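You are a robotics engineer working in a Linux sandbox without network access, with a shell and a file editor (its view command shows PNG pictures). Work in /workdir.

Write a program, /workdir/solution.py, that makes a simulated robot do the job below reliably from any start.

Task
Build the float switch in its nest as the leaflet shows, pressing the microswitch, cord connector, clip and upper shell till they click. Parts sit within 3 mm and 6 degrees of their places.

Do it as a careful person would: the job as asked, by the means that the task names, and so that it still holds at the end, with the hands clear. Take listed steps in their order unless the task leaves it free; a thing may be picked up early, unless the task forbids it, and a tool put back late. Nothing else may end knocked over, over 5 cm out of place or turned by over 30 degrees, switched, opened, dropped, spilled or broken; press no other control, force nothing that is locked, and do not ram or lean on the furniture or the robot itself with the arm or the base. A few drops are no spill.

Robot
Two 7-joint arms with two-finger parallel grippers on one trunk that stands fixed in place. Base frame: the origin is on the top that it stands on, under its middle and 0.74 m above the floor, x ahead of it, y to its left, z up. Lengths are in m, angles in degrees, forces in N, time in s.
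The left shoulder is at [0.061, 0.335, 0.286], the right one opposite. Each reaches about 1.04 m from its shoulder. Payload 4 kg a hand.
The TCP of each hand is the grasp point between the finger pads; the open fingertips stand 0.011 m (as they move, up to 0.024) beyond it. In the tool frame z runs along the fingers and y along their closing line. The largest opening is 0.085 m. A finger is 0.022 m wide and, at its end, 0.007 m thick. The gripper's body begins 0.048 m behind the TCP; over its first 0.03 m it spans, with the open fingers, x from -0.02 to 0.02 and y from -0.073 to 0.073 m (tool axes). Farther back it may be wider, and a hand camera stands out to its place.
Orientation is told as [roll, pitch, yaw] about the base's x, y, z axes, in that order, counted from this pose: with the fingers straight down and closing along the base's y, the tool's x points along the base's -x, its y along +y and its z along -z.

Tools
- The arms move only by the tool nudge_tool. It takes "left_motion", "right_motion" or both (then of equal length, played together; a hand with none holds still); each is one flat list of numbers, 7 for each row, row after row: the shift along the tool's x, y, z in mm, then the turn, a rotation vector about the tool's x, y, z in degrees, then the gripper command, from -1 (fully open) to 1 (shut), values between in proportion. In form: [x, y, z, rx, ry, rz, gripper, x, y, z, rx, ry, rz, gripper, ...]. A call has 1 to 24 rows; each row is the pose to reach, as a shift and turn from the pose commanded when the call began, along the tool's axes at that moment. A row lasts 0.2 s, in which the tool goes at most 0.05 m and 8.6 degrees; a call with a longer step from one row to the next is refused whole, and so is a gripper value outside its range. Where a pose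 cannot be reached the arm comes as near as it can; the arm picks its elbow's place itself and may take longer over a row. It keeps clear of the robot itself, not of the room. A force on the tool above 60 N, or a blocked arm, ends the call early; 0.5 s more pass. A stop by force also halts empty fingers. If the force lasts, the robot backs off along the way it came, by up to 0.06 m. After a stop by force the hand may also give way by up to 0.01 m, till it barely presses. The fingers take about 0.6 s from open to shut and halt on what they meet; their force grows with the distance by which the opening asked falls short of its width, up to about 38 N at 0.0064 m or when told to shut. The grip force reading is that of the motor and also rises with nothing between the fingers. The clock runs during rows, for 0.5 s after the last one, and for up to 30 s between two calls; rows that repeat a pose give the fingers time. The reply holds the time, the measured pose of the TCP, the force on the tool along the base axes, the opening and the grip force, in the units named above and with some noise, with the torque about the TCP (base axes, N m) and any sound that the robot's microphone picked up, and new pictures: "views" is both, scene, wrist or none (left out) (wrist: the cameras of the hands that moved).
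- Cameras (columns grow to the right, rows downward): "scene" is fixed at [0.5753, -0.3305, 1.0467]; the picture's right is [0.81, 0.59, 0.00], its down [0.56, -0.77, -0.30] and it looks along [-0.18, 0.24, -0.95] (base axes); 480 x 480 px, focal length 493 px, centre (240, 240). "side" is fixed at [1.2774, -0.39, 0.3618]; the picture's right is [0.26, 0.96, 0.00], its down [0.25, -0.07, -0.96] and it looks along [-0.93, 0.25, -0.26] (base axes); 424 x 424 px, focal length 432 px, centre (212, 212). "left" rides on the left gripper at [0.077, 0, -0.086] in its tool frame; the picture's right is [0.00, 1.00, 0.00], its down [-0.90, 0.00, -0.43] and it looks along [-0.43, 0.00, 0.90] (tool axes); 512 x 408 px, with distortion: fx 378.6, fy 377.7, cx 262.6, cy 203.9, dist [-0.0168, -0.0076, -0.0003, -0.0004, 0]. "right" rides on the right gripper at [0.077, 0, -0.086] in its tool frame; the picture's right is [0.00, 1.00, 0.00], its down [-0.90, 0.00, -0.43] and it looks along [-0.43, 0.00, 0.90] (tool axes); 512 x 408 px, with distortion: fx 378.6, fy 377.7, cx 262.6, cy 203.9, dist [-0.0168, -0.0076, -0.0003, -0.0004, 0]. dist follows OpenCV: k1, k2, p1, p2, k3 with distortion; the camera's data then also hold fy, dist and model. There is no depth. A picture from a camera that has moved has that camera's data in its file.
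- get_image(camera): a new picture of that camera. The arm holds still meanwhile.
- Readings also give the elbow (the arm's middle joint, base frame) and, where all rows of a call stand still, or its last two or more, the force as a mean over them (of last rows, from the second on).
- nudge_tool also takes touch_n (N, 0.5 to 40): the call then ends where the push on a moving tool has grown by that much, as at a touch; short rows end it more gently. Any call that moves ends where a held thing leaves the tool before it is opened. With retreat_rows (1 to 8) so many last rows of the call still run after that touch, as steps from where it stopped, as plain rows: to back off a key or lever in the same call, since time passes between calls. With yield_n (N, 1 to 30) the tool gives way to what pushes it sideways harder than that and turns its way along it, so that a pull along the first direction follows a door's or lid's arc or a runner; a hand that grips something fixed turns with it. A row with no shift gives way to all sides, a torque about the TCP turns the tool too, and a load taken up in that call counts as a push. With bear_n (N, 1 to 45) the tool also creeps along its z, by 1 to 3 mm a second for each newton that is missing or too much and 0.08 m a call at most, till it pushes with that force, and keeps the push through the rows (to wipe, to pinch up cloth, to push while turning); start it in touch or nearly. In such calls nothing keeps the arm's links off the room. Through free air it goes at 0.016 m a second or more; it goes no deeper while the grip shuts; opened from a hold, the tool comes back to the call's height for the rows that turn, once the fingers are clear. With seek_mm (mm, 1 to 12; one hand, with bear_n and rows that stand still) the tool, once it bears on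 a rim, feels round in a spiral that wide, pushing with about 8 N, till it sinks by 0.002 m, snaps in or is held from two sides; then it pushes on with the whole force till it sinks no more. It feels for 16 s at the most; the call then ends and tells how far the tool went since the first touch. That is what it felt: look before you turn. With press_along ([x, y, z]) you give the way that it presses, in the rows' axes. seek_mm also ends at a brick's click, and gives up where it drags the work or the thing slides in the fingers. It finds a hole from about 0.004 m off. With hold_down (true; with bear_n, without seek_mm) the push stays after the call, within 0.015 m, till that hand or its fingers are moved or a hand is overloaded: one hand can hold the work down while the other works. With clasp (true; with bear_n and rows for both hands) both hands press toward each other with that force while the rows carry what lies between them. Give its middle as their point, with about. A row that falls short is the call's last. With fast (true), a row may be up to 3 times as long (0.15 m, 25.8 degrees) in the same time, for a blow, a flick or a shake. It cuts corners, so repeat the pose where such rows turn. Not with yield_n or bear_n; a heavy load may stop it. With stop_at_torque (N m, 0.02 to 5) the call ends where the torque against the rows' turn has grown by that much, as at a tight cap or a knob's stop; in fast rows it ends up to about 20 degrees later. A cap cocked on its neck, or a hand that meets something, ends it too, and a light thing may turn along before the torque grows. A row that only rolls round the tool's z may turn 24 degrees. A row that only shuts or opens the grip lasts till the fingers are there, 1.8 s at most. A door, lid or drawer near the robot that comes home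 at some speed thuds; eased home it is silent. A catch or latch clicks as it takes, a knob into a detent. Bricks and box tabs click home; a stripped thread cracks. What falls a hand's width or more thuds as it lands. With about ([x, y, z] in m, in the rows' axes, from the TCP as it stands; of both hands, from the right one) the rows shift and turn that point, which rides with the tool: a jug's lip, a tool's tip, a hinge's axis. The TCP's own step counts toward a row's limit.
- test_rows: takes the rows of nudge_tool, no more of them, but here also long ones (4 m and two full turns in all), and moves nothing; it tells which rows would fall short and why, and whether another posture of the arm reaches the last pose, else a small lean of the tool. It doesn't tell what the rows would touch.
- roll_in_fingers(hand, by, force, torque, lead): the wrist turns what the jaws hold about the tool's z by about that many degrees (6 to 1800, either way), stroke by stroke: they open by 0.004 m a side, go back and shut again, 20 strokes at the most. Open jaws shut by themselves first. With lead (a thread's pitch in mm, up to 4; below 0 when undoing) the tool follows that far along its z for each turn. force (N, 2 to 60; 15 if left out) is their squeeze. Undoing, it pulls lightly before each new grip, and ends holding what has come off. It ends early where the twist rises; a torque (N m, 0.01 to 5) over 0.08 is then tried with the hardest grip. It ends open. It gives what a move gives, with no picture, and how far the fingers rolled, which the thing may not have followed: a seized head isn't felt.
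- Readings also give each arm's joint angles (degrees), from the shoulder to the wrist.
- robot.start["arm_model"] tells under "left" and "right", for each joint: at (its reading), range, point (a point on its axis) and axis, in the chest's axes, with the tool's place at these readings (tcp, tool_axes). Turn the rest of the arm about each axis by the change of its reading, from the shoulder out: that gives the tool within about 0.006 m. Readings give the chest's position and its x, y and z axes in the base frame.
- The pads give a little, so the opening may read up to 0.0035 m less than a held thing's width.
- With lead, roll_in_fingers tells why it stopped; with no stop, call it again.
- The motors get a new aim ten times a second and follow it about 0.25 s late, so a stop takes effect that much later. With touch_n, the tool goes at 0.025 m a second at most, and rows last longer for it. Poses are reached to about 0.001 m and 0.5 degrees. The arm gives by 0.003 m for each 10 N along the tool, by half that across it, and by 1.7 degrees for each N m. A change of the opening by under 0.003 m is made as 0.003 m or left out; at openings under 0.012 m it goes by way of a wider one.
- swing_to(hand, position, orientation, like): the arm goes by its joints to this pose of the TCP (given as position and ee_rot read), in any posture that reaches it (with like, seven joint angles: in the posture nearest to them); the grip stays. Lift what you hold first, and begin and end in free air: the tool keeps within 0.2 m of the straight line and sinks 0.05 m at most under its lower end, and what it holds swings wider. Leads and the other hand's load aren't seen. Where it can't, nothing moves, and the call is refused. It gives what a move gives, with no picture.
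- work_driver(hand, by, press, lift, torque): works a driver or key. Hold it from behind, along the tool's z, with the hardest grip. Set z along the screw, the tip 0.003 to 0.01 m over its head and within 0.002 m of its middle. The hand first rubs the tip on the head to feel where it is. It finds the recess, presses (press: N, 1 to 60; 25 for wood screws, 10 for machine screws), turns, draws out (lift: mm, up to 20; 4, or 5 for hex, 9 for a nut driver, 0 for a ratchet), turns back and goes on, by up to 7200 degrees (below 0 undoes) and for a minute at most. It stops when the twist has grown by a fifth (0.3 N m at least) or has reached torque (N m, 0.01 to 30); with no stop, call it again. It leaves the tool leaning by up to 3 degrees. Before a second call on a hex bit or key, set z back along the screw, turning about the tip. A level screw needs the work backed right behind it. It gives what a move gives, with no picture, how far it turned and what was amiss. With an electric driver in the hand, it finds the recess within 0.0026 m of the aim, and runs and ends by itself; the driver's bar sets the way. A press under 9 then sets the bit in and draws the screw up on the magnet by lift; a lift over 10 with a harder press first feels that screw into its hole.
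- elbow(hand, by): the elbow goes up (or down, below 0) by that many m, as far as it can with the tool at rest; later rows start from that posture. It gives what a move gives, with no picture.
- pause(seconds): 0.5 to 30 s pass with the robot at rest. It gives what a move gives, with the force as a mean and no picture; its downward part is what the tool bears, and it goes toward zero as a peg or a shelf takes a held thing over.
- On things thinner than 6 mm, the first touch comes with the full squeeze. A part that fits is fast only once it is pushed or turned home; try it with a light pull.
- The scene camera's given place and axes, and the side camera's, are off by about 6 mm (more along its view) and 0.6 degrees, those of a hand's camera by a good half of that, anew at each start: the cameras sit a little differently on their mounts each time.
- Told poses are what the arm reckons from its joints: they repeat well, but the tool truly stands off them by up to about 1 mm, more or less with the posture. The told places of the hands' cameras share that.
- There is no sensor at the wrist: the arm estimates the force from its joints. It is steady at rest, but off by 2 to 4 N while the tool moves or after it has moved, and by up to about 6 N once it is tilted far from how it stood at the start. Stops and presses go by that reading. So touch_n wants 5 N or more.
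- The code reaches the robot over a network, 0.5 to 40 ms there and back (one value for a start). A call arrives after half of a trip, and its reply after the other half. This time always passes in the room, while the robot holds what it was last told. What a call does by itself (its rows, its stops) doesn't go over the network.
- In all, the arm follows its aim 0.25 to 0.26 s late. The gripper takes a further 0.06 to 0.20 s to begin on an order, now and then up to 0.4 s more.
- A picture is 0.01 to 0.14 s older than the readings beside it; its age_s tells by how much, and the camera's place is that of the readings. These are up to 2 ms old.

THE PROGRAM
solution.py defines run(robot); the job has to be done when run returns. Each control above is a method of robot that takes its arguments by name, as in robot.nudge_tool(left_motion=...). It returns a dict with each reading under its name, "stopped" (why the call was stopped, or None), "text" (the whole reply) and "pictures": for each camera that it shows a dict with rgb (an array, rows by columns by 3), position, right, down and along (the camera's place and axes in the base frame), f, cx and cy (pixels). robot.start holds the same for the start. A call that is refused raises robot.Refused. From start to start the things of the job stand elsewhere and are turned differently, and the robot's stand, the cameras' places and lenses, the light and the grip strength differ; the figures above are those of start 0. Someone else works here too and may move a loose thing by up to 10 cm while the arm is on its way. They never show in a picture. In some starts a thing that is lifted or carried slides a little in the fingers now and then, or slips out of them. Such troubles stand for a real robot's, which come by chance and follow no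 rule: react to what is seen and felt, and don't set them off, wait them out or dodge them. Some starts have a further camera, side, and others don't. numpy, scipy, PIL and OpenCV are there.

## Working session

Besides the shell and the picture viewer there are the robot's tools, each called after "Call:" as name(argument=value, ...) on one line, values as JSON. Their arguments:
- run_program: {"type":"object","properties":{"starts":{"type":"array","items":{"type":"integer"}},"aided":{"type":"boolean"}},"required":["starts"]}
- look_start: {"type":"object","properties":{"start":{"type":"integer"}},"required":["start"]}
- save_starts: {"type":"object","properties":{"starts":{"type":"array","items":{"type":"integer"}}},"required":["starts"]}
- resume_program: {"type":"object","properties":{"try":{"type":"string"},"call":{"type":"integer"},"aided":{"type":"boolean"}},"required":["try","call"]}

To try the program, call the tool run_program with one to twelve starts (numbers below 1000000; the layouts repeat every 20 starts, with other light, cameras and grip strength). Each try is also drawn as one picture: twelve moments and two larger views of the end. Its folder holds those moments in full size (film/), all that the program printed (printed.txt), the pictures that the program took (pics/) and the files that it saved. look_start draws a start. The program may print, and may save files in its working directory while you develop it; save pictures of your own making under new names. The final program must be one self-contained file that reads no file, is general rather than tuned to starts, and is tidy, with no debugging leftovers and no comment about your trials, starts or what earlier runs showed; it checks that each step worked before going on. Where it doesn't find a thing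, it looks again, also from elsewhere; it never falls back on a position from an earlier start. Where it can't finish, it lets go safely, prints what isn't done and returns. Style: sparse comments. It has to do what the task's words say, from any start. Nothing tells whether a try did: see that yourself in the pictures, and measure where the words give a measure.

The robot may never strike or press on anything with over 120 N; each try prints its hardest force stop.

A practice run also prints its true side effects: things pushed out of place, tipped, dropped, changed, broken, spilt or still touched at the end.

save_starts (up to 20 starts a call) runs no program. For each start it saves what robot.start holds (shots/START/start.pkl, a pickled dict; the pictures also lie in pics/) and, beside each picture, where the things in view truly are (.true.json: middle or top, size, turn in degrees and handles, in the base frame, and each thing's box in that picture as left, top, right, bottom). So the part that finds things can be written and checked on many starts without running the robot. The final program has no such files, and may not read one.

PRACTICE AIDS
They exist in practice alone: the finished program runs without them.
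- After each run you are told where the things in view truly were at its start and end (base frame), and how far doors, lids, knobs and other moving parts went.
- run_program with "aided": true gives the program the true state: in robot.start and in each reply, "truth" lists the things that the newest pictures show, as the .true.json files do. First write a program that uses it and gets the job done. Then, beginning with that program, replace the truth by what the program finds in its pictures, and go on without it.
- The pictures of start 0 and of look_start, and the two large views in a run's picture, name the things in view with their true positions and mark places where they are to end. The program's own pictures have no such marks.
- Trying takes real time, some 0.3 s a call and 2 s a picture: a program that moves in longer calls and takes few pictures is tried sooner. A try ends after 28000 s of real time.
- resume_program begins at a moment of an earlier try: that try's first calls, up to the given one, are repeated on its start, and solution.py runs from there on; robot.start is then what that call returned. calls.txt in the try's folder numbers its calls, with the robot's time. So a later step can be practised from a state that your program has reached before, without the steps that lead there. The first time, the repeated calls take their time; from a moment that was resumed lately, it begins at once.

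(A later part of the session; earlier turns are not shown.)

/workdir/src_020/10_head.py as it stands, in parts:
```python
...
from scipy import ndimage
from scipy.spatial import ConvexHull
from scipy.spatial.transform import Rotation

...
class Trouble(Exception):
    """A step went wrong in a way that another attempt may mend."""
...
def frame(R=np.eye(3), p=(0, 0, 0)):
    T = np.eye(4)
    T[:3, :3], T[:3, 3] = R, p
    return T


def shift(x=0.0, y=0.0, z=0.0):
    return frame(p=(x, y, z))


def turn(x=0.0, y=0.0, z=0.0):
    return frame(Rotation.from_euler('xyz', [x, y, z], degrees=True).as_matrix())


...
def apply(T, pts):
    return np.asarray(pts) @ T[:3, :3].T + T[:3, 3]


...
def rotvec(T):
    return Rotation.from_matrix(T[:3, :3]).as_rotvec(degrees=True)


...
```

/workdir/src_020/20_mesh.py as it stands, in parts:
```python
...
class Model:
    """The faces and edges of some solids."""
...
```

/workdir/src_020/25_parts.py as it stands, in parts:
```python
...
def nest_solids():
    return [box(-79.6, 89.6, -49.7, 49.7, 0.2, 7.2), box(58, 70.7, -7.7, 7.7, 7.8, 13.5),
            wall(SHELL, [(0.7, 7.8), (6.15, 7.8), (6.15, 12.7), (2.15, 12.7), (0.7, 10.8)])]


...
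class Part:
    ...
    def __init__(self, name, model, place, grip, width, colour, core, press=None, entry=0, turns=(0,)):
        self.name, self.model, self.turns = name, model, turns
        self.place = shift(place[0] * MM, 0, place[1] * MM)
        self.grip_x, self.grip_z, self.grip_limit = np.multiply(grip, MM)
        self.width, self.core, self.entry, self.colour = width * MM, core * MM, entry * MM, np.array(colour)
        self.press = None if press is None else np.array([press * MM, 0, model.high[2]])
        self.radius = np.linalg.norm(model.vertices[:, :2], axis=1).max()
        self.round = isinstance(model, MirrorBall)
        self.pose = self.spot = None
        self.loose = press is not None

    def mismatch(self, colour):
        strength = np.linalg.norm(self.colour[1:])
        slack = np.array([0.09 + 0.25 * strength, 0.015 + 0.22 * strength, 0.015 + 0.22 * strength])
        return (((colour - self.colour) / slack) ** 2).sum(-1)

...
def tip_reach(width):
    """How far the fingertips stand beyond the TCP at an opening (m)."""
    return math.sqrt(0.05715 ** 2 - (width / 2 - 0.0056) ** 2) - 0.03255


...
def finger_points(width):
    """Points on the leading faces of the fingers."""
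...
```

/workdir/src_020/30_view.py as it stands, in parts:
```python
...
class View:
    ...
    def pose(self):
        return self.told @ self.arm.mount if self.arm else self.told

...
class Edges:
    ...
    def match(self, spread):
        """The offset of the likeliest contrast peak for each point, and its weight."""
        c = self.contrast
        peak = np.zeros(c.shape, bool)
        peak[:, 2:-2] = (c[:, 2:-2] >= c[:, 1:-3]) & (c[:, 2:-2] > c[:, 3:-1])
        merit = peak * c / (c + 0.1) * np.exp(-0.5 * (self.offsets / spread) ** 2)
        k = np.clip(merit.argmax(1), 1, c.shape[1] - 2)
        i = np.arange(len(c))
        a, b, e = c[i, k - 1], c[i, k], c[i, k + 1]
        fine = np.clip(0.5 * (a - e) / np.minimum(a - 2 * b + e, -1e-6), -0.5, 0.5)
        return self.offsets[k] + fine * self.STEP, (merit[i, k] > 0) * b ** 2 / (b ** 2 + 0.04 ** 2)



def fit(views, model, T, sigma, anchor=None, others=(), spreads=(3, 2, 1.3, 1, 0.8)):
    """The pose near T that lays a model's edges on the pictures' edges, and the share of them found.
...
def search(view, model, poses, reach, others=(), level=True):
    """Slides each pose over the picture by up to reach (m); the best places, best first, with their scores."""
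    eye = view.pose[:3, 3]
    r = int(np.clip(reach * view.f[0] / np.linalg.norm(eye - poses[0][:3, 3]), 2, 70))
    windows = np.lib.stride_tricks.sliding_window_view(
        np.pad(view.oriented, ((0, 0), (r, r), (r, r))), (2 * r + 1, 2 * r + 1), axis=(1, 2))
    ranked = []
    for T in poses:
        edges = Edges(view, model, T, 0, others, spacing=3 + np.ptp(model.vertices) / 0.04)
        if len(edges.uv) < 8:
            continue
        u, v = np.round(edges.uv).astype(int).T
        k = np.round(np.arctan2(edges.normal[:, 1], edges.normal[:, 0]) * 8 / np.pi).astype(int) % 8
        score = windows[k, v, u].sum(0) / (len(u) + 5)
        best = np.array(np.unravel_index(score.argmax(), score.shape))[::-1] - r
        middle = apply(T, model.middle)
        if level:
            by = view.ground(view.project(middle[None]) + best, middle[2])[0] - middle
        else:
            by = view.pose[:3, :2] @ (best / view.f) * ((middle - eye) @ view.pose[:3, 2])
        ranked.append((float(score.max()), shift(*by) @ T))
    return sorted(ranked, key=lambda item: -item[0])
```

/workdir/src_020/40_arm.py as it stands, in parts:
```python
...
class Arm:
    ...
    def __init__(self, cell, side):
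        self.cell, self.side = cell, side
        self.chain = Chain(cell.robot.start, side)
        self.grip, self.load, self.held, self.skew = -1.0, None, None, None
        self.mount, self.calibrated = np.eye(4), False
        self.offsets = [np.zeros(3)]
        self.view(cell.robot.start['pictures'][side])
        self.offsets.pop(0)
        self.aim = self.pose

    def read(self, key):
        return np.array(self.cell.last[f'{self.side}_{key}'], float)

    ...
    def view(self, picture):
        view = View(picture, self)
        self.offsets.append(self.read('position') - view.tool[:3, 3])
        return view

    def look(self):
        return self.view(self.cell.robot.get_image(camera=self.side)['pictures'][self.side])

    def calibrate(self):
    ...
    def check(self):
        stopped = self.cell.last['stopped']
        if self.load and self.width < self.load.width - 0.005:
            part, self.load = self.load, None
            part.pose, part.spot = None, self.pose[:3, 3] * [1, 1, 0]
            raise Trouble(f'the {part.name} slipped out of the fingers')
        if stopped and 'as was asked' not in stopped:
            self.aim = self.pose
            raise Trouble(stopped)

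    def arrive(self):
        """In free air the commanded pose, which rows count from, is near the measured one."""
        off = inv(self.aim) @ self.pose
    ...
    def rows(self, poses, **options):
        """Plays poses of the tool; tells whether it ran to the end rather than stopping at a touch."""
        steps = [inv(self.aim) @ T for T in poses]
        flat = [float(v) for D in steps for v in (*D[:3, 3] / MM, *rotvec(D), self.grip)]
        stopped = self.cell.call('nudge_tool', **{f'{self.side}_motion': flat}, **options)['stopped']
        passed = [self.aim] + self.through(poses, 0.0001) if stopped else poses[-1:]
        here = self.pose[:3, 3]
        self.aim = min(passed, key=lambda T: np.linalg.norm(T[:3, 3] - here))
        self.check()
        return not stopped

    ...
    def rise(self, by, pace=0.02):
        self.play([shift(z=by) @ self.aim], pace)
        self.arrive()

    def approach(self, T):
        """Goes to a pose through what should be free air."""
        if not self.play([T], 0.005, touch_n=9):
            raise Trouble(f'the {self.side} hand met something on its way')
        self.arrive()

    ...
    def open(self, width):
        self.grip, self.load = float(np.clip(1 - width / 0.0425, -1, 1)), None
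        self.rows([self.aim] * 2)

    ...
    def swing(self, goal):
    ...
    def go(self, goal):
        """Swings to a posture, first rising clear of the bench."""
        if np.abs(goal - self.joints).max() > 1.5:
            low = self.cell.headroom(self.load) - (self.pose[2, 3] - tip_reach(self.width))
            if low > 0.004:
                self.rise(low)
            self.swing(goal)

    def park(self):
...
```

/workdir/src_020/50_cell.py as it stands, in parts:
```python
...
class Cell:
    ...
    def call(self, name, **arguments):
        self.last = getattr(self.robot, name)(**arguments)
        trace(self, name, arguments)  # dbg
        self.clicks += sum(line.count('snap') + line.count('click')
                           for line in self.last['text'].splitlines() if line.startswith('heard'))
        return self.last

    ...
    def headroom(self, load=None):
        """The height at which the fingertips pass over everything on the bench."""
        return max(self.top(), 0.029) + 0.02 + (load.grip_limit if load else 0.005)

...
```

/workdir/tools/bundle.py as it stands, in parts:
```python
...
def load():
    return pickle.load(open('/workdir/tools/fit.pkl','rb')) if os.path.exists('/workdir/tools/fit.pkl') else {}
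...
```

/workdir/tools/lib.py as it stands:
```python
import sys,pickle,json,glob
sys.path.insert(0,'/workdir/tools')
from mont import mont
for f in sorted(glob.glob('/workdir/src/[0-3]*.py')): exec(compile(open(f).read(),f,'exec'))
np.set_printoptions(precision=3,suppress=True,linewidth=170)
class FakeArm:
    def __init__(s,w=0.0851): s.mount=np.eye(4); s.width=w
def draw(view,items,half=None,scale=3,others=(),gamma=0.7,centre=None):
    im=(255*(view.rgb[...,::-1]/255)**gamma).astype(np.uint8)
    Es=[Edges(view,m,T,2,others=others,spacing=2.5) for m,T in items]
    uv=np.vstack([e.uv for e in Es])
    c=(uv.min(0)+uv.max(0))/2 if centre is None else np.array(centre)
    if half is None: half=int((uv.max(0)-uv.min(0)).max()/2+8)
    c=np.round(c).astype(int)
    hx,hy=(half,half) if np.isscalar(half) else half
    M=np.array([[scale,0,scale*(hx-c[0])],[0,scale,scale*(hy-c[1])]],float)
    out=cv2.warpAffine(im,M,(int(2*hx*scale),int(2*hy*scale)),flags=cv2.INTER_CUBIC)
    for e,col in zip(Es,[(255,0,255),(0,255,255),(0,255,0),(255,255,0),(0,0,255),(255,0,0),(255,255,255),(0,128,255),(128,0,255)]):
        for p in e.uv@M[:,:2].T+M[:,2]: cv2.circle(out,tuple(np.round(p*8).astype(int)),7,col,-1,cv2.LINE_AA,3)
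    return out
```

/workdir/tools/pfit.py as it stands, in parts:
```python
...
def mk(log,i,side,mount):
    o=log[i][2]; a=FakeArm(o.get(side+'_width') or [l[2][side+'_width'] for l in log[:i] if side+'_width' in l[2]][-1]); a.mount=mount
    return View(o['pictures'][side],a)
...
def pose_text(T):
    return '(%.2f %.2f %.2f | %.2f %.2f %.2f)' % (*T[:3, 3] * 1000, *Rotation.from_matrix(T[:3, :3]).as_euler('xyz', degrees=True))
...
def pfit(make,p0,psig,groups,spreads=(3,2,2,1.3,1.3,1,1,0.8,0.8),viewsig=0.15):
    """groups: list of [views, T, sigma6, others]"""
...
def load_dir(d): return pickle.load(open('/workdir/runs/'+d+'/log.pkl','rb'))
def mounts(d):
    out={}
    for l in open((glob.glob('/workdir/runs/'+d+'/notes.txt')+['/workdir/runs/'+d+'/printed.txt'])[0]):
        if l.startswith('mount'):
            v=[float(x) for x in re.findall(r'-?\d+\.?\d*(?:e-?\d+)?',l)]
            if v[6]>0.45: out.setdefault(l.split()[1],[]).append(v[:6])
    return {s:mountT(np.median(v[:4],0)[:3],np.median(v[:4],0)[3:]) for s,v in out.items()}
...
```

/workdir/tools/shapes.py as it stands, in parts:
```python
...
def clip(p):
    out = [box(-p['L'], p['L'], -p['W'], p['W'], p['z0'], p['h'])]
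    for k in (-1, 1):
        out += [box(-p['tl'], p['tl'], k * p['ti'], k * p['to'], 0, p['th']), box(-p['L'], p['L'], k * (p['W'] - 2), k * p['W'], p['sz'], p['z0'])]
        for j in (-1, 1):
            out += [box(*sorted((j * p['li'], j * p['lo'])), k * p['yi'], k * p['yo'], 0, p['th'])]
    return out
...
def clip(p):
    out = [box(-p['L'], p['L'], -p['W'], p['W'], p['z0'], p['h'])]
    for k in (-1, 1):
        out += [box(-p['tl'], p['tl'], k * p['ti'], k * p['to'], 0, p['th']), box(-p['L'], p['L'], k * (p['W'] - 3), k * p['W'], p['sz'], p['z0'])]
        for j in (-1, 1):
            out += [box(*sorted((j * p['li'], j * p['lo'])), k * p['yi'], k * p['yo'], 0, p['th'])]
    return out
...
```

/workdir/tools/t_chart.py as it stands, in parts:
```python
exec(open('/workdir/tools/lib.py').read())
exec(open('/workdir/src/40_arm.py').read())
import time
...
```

View /tmp/m.png

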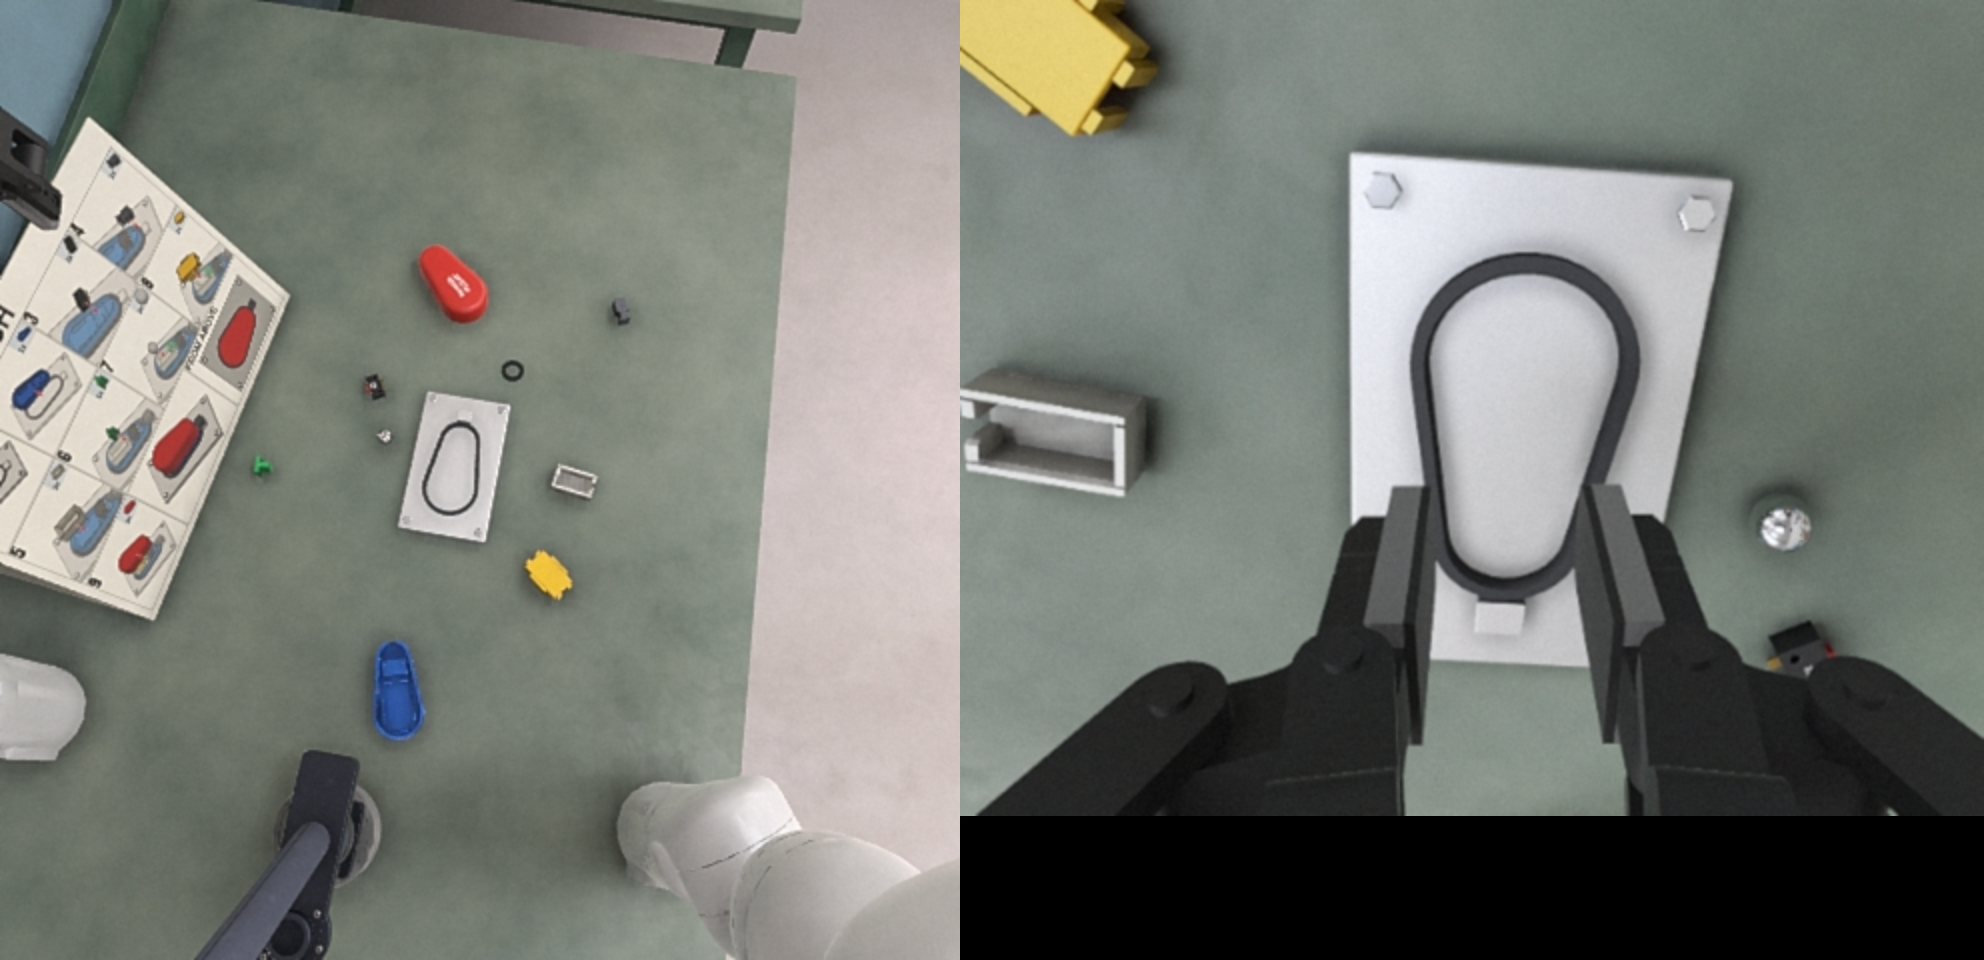

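```bash
cd /workdir && cat > /tmp/t1.py <<'E'
exec(open('/workdir/tools/pfit.py').read())
NEST=Model(nest_solids())
d='021_start11'; start,log=load_dir(d); M=mounts(d)
i=len(log)-1; v=mk(log,i,'right',M['right'])
nest=shift(.386,-.0561)
opts=search(v,NEST,[nest@turn(z=a) for a in np.r_[-6:7:2,174:187:2]],0.03)
for s,T in opts[:5]:
    F,sh=fit([v],NEST,T,(4,4,1,.1,.1,2)); print(round(s,3),pose_text(T),pose_text(F),round(sh,2))
T=opts[0][1]
for k in range(2):
    s,T=search(v,NEST,[T@turn(z=a) for a in (-2,-1,0,1,2)],0.012)[0]
    F,sh=fit([v],NEST,T,(4,4,1,.1,.1,2)); print('again',round(s,3),pose_text(T),pose_text(F),round(sh,2))
E
python3 /tmp/t1.py
```

```text
0.625 (408.63 -47.56 -0.00 | 0.00 0.00 0.00) (408.13 -48.28 0.89 | 0.00 0.01 -0.05) 0.25
0.614 (407.96 -48.24 -0.00 | 0.00 0.00 -2.00) (408.10 -48.41 -0.34 | -0.00 0.02 -1.45) 0.24
0.609 (408.58 -46.94 -0.00 | 0.00 0.00 2.00) (408.54 -47.48 -0.13 | -0.00 0.01 1.91) 0.23
0.599 (407.46 -51.37 -0.00 | 0.00 0.00 -4.00) (407.49 -51.27 -0.31 | -0.00 -0.00 -3.55) 0.21
0.591 (407.88 -46.99 -0.00 | 0.00 0.00 4.00) (407.87 -47.30 -0.25 | -0.00 0.00 3.55) 0.21
again 0.787 (401.75 -50.01 -0.00 | 0.00 0.00 0.00) (402.64 -49.45 -0.80 | -0.01 -0.03 0.01) 0.71
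again 0.803 (402.44 -49.95 -0.00 | 0.00 0.00 0.00) (402.65 -49.45 -0.81 | -0.01 -0.03 0.01) 0.71
```

```bash
cd /workdir && cat > tools/stat_built.py <<'E'
import glob,re,sys,numpy as np,collections
np.set_printoptions(precision=2,suppress=True,linewidth=170)
D=collections.defaultdict(list)
for g in sys.argv[1:]:
  for f in sorted(glob.glob('/workdir/runs/'+g+'/notes.txt')):
    L=open(f).read().splitlines()
    if not any('ALL DONE' in l for l in L): continue
    seen=collections.Counter(); part=''
    for l in L:
        if l.startswith('====='): part=l[6:].rsplit(' ',2)[0]
        m=re.match(r'built (.*?) \((.*?)\) (\S+)',l)
        if m:
            seen[m[1]]+=1
            D[m[1],min(seen[m[1]],2)].append([float(x) for x in m[2].replace('|','').split()]+[float(m[3])])
        m=re.match(r'press touch \((.*?)\)',l)
        if m: D[part,'touch'].append([float(x) for x in m[1].replace('|','').split()]+[0])
        m=re.match(r'down \((.*?)\).*proud (\S+)',l)
        if m: D[part,'down'].append([float(x) for x in m[1].replace('|','').split()]+[float(m[2])])
for k,v in D.items():
    v=np.array(v); print(k,len(v)); print('    min',v.min(0),'\n    max',v.max(0))
E
python3 tools/stat_built.py '020*' '021*'
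```

```text
('lower shell', 'down') 8
    min [-0.3  -0.5   0.1  -0.2  -0.2  -0.2   0.23] 
    max [0.5  0.3  0.6  0.2  0.2  0.2  0.83]
('lower shell', 1) 8
    min [-0.5  -0.4   0.5  -0.5  -0.5  -0.3   0.76] 
    max [ 0.6   0.1   0.8  -0.2   0.7   0.3   0.83]
('microswitch', 'down') 8
    min [ 0.1  -0.4   0.5  -0.2  -2.5  -0.1   0.56] 
    max [0.4  0.3  1.8  0.2  2.9  0.3  1.84]
('microswitch', 1) 8
    min [-0.5  -0.3   0.4  -0.1  -0.9  -0.3   0.52] 
    max [0.5  0.3  2.   0.3  1.2  0.3  0.82]
('microswitch', 'touch') 8
    min [-0.6 -0.3 -1.3 -0.2 -0.4  0.   0. ] 
    max [ 0.5  0.3 -0.3  0.3  0.3  0.1  0. ]
('microswitch', 2) 8
    min [-0.4  -0.2   0.4  -0.3  -1.7  -0.2   0.71] 
    max [0.5  0.1  1.4  0.3  0.7  0.3  0.83]
('cord connector', 'down') 8
    min [-0.1  -0.2   0.1  -0.2  -0.1  -0.3   0.11] 
    max [0.7  0.4  2.1  0.2  0.3  0.2  2.15]
('cord connector', 1) 8
    min [-0.2 -0.3  0.3 -0.1 -0.4 -1.   0.7] 
    max [0.6  0.7  1.7  0.5  1.   0.5  0.84]
('cord connector', 'touch') 8
    min [-0.2 -0.1 -0.9 -0.3 -0.2 -0.1  0. ] 
    max [0.5 0.8 0.8 0.2 0.2 0.  0. ]
('cord connector', 2) 8
    min [ 0.   -0.3  -0.3  -0.2  -1.   -0.9   0.69] 
    max [0.8  0.1  1.1  0.5  1.2  0.3  0.85]
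('ball cage', 'down') 8
    min [-0.   -0.6  -0.4  -0.2  -0.3  -0.2  -0.32] 
    max [0.6 0.5 0.2 0.1 0.1 0.3 0.3]
('ball cage', 1) 8
    min [-0.8 -0.4  0.3 -0.2 -0.5 -0.1  0.7] 
    max [0.6  0.5  0.7  0.3  0.4  0.2  0.82]
('striker', 'down') 8
    min [-0.4  -0.2  -0.5  -0.1  -0.2  -0.2  -0.43] 
    max [0.3  0.4  0.8  0.1  0.3  0.2  0.83]
('striker', 1) 8
    min [-0.2  -0.2   0.1  -0.6  -1.2  -0.7   0.65] 
    max [0.3  0.7  0.8  0.9  0.2  0.3  0.88]
('steel ball', 'down') 8
    min [-0.5  -0.3   7.   -0.2  -0.2  -0.3   6.97] 
    max [0.9  0.1  8.   0.1  0.2  0.1  8.07]
('steel ball', 1) 8
    min [-0.5  -0.4  -0.3  -1.2  -0.4  -0.3   0.43] 
    max [0.4  0.1  0.2  0.1  0.4  0.4  0.78]
('clip', 'down') 8
    min [-0.4  -0.4   0.7  -0.2  -0.2  -0.2   0.73] 
    max [0.8  0.4  1.1  0.2  0.1  0.2  1.22]
('clip', 1) 8
    min [-0.2  -0.3   1.2  -0.2  -0.6  -0.3   0.74] 
    max [0.9  0.2  1.8  0.2  0.2  0.3  0.84]
('clip', 'touch') 8
    min [-0.7 -0.5 -0.6 -0.3 -0.4 -0.1  0. ] 
    max [0.7 0.6 0.3 0.1 0.4 0.1 0. ]
('clip', 2) 8
    min [-0.7  -0.3   0.4  -0.2  -0.9  -0.1   0.71] 
    max [0.5  0.2  1.   0.1  0.3  0.3  0.84]
('upper shell', 'down') 8
    min [ 0.   -0.8   1.4  -0.3  -0.2  -0.2   1.73] 
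    max [0.8 0.5 2.3 0.1 0.2 0.3 2.5]
('upper shell', 1) 8
    min [-0.5  -0.4   1.   -1.1  -1.5  -0.5   0.52] 
    max [0.3  0.5  2.2  2.7  1.6  0.5  0.88]
('upper shell', 'touch') 8
    min [-0.4 -0.5 -1.4 -0.1 -0.1 -0.   0. ] 
    max [ 0.1  0.2 -0.8  0.2  0.2 -0.   0. ]
('upper shell', 2) 8
    min [-0.1 -0.3  0.3 -0.5 -2.3 -0.4  0.7] 
    max [1.1  0.4  1.6  0.5  0.4  0.3  0.79]
```

```bash
cd /workdir && for r in 020_start5 020_start9; do echo $r; sed -n '/===== upper shell/,$p' runs/$r/notes.txt | cut -c1-220 | head -32; done
```

```text
020_start5
===== upper shell 371.6 258
recognise upper shell 0.902 (295.4 -532.0 -0.3 | 0.0 -0.0 109.6)
grasp (0, 0) False [('right', 0.92), ('right', 0.02)]
track (295.1 -532.3 -0.2 | 0.0 -0.0 109.5) 0.901
track (295.3 -532.3 -0.4 | 0.0 -0.0 109.5) 0.868
gripped (295.2 -532.1 -0.4 | 0.1 0.2 109.6) 0.888 width 0.057 in hand (0.3 0.1 0.0 | 0.1 0.2 0.2)
in hand (-0.2 0.1 -0.4 | 0.0 0.5 0.1) kept 0.803 free 0.893 px 0.895 0.057
SLID (-0.2 0.1 -0.4 | 0.0 0.5 0.1) kept 0.803 free 0.893 px 0.895 TRUE c(183.0 -167.9 78.4) yaw 155 tilt 0 z [0.072, 0.1]
set down at (446.0 -225.5 0.0 | 0.0 0.0 -45.0)
in hand (0.0 -0.2 0.0 | -0.1 -0.0 0.1) kept 0.847 free 0.883 px 0.476 0.057
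in hand (0.1 -0.1 0.3 | -0.2 -0.3 -0.1) kept 0.84 free 0.875 px 0.605 0.057
recognise upper shell 0.405 (446.6 -224.6 -0.6 | 0.0 -0.0 -41.5)
grasp (0, 0) True [('left', 1.42), ('left', 0.52)]
track (447.4 -225.8 -0.1 | 0.0 -0.0 -44.2) 0.762
track (447.6 -226.0 0.5 | -0.0 -0.0 -44.7) 0.826
gripped (447.3 -226.3 0.5 | -0.3 0.2 -44.6) 0.895 width 0.057 in hand (-0.2 -0.0 -0.1 | -0.2 0.3 0.1)
   [nudge_tool t=444.9] stopped in row 5 (left hand): the held thing left the tool; the commanded pose is now the measured one
TROUBLE the upper shell slipped out of the fingers 444.9 296
recognise upper shell 0.816 (449.1 -226.4 0.7 | 0.0 0.0 -45.7)
grasp (0, 0) True [('left', 1.48), ('left', 0.09)]
track (448.6 -226.2 0.6 | -0.0 -0.0 -45.7) 0.906
track (448.7 -226.3 0.7 | -0.0 -0.0 -45.8) 0.82
gripped (448.5 -226.2 0.5 | -0.3 -0.0 -45.8) 0.891 width 0.057 in hand (-0.0 -0.1 0.1 | -0.2 -0.1 -0.1)
in hand (1.4 0.4 -1.3 | -0.1 3.1 1.1) kept 0.148 free 0.881 px 9.669 0.057
SLID (1.4 0.4 -1.3 | -0.1 3.1 1.1) kept 0.148 free 0.881 px 9.669 TRUE c(74.3 157.4 74.4) yaw -0 tilt 3 z [0.065, 0.099]
in hand (0.1 -0.1 0.3 | -0.1 -0.4 0.1) kept 0.878 free 0.904 px 0.415 0.057
nest moved (-0.0 -0.1 0.5 | 0.0 -0.0 -0.0) 0.97 / lower shell (0.0 0.1 -0.0 | 0.0 0.0 0.5) 0.00 / ball cage (0.3 0.5 -0.0 | 0.0 0.0 -0.1) 0.00
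hover error (-0.4 -0.3 56.8 | 0.0 0.2 0.0)
in hand (0.1 -0.1 0.3 | -0.1 -0.3 0.1) kept 0.886 free 0.906 px 0.441 0.057
nest moved (-0.0 0.4 -0.0 | 0.0 -0.0 0.0) 0.97 / lower shell (0.0 0.1 -0.0 | 0.0 0.0 0.5) 0.00 / ball cage (0.3 0.5 -0.0 | 0.0 0.0 -0.1) 0.00
hover error (-0.4 -0.0 24.8 | 0.1 0.3 -0.0)
in hand (0.2 -0.1 0.3 | -0.1 -0.1 0.1) kept 0.866 free 0.916 px 0.659 0.057
020_start9
===== upper shell 282.9 209
recognise upper shell 0.708 (743.8 -132.6 -0.3 | -0.0 0.0 -144.3)
grasp (8, 0) False [('right', 0.49), ('right', 1.39)]
track (743.9 -132.3 -0.7 | -0.0 -0.0 -144.2) 0.665
track (744.5 -131.9 -0.2 | -0.0 -0.0 -144.3) 0.406
gripped (744.1 -132.2 -0.1 | -0.0 -0.0 -144.4) 0.569 width 0.057 in hand (0.4 -0.0 -0.2 | 0.0 0.2 -0.2)
in hand (0.2 -0.1 0.1 | -0.0 -0.4 -0.1) kept 0.573 free 0.577 px 0.244 0.057
set down at (686.0 -35.0 0.0 | 0.0 0.0 -0.0)
   [swing_to t=307.8] stopped (right hand): the held thing left the tool; the commanded pose is now the measured one
NOTE resync (-58.2 -45.2 -2.8 | -7.9 7.0 82.7)
TROUBLE the upper shell slipped out of the fingers 307.8 222
recognise upper shell 0.502 (723.5 -67.8 -0.8 | 0.0 -0.0 -103.8)
grasp (8, 0) False [('right', 0.1), ('right', 1.0)]
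track (723.5 -67.6 -1.1 | 0.0 -0.0 -103.9) 0.664
track (723.9 -65.2 0.1 | 0.0 -0.0 -103.9) 0.372
gripped (723.7 -65.6 0.3 | -0.0 0.1 -104.0) 0.342 width 0.057 in hand (0.8 -0.1 -0.2 | -0.0 0.1 -0.2)
in hand (-0.0 -0.0 -0.2 | -0.0 0.9 -0.0) kept 0.557 free 0.569 px 1.097 0.057
set down at (686.0 -35.0 0.0 | 0.0 0.0 -0.0)
in hand (-0.0 0.0 -0.3 | 0.0 0.9 0.0) kept 0.545 free 0.564 px 1.032 0.057
in hand (-0.0 -0.1 -0.5 | 0.0 0.8 -0.3) kept 0.531 free 0.562 px 0.651 0.057
recognise upper shell 0.697 (687.2 -34.7 -0.0 | 0.0 -0.0 -0.1)
grasp (0, 0) True [('right', 0.29), ('left', 3.12), ('right', 1.14), ('left', 3.56)]
track (687.1 -34.9 -0.3 | -0.0 -0.0 -0.2) 0.745
track (687.1 -35.0 -0.0 | -0.0 -0.0 -0.3) 0.642
gripped (687.2 -34.7 -0.0 | -0.1 -0.2 -0.4) 0.557 width 0.057 in hand (-0.2 0.1 0.1 | 0.1 0.1 0.1)
in hand (0.1 -0.1 -0.3 | 0.0 0.1 -0.1) kept 0.563 free 0.581 px 0.299 0.057
in hand (0.2 -0.1 -0.2 | 0.0 -0.3 -0.3) kept 0.563 free 0.583 px 0.438 0.057
nest moved (-0.2 0.1 0.1 | 0.0 -0.0 0.0) 0.79 / lower shell (-0.5 0.2 0.0 | 0.0 0.0 -0.1) 0.75 / ball cage (-0.2 0.1 0.0 | 0.0 0.0 -0.1) 0.42
hover error (-0.4 0.2 56.2 | -0.1 0.1 -0.0)
in hand (-0.2 -0.1 -0.2 | 0.0 0.1 -0.1) kept 0.559 free 0.586 px 0.503 0.057
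nest moved (0.2 -0.3 0.2 | 0.0 -0.0 -0.0) 0.81 / lower shell (-0.8 0.1 0.0 | -0.0 -0.0 -0.1) 0.57 / ball cage (-0.2 0.1 0.0 | 0.0 0.0 -0.1) 0.00
hover error (-0.4 -0.1 25.5 | -0.1 0.1 0.1)
```

```bash
cd /workdir && python3 - <<'E'
import re
def sub(f,a,b,n=1):
    s=open(f).read(); assert s.count(a)>=1,(f,a); open(f,'w').write(s.replace(a,b) if n==0 else s.replace(a,b,n))
f='src/30_view.py'
sub(f,"""b ** 2 / (b ** 2 + 0.04 ** 2)



""","""b ** 2 / (b ** 2 + 0.04 ** 2)


""")
sub(f,"""        if len(edges.uv) < 8:
            continue
""","""        if len(edges.uv) < 8:
            ranked.append((0.0, T))
            continue
""")
open(f,'a').write('''

def refine(view, model, T, reach, sigma, others=(), yaws=(0,)):
    """A short search about a pose, then a fit."""
    _, T = search(view, model, [shift(*T[:3, 3]) @ turn(z=a) @ frame(T[:3, :3]) for a in yaws], reach, others)[0]
    return fit([view], model, T, sigma, others=others)


def best_of(results):
    return max(results, key=lambda result: result[1])
''')
f='src/10_head.py'
sub(f,"from scipy.spatial import ConvexHull\n","")

f='src/25_parts.py'
sub(f,"""        self.pose = self.spot = None
        self.loose = press is not None
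""","""        self.pose = self.spot = None
        self.loose, self.astray, self.misses = press is not None, False, 0

    def lose(self, spot):
        \"\"\"From now on the part may lie anyhow, somewhere near a spot.\"\"\"
        self.pose, self.spot, self.astray = None, spot * [1, 1, 0], True
""")

f='src/40_arm.py'
sub(f,"self.grip, self.load, self.held, self.skew = -1.0, None, None, None","self.command, self.load = -1.0, None")
sub(f,"*rotvec(D), self.grip)]","*rotvec(D), self.command)]")
sub(f,"""        self.grip, self.load = float(np.clip(1 - width / 0.0425, -1, 1)), None""","""        self.command, self.load = float(np.clip(1 - width / 0.0425, -1, 1)), None""")
sub(f,"""        return self.view(self.cell.robot.get_image(camera=self.side)['pictures'][self.side])
""","""        view = self.view(self.cell.call('get_image', camera=self.side)['pictures'][self.side])
        self.check()
        return view
""")
sub(f,"""        stopped = self.cell.last['stopped']
        if self.load and self.width < self.load.width - 0.005:
            part, self.load = self.load, None
            part.pose, part.spot = None, self.pose[:3, 3] * [1, 1, 0]
            raise Trouble(f'the {part.name} slipped out of the fingers')
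        if stopped and 'as was asked' not in stopped:
            self.aim = self.pose
            raise Trouble(stopped)
""","""        stopped = self.cell.last['stopped']
        halted = stopped and 'as was asked' not in stopped
        if halted:
            self.aim = self.pose
        if self.load and self.width < max(self.load.width - 0.005, 0.002):
            part, self.load = self.load.part, None
            part.lose(apply(self.pose, (0, 0, 0.02)))
            raise Trouble(f'the {part.name} slipped out of the fingers')
        if halted:
            raise Trouble(stopped)
""")
sub(f,"""    def approach(self, T):""","""    def rise_clear(self):
        \"\"\"Takes the fingers and what they hold above everything on the bench.\"\"\"
        pts = [finger_points(self.width)] + ([apply(self.load.pose, self.load.part.model.vertices)] if self.load else [])
        short = self.cell.headroom() - apply(self.pose, np.vstack(pts))[:, 2].min()
        if short > 0.004:
            self.rise(short)

    def approach(self, T):""")
sub(f,"""        \"\"\"Swings to a posture, first rising clear of the bench.\"\"\"
        if np.abs(goal - self.joints).max() > 1.5:
            low = self.cell.headroom(self.load) - (self.pose[2, 3] - tip_reach(self.width))
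            if low > 0.004:
                self.rise(low)
            self.swing(goal)
""","""        if np.abs(goal - self.joints).max() > 1.5:
            self.rise_clear()
            self.swing(goal)
""")
E
python3 - <<'E'
import pickle
start,log=pickle.load(open('/workdir/runs/021_start10/log.pkl','rb'))
for k,a,o in log:
    if k=='get_image': print(a,[x for x in o.keys()]); print(o['text'][:1500]); break
print(start['arm_model']['right']['range'])
E
```

```text
{'camera': 'scene'} ['stopped', 'text', 'taken', 'truth', 'pictures']
taken
[[-175.0, 175.0], [-126.0, 126.0], [-175.0, 175.0], [2.0, 145.0], [-175.0, 175.0], [-117.0, 117.0], [-175.0, 175.0]]
```

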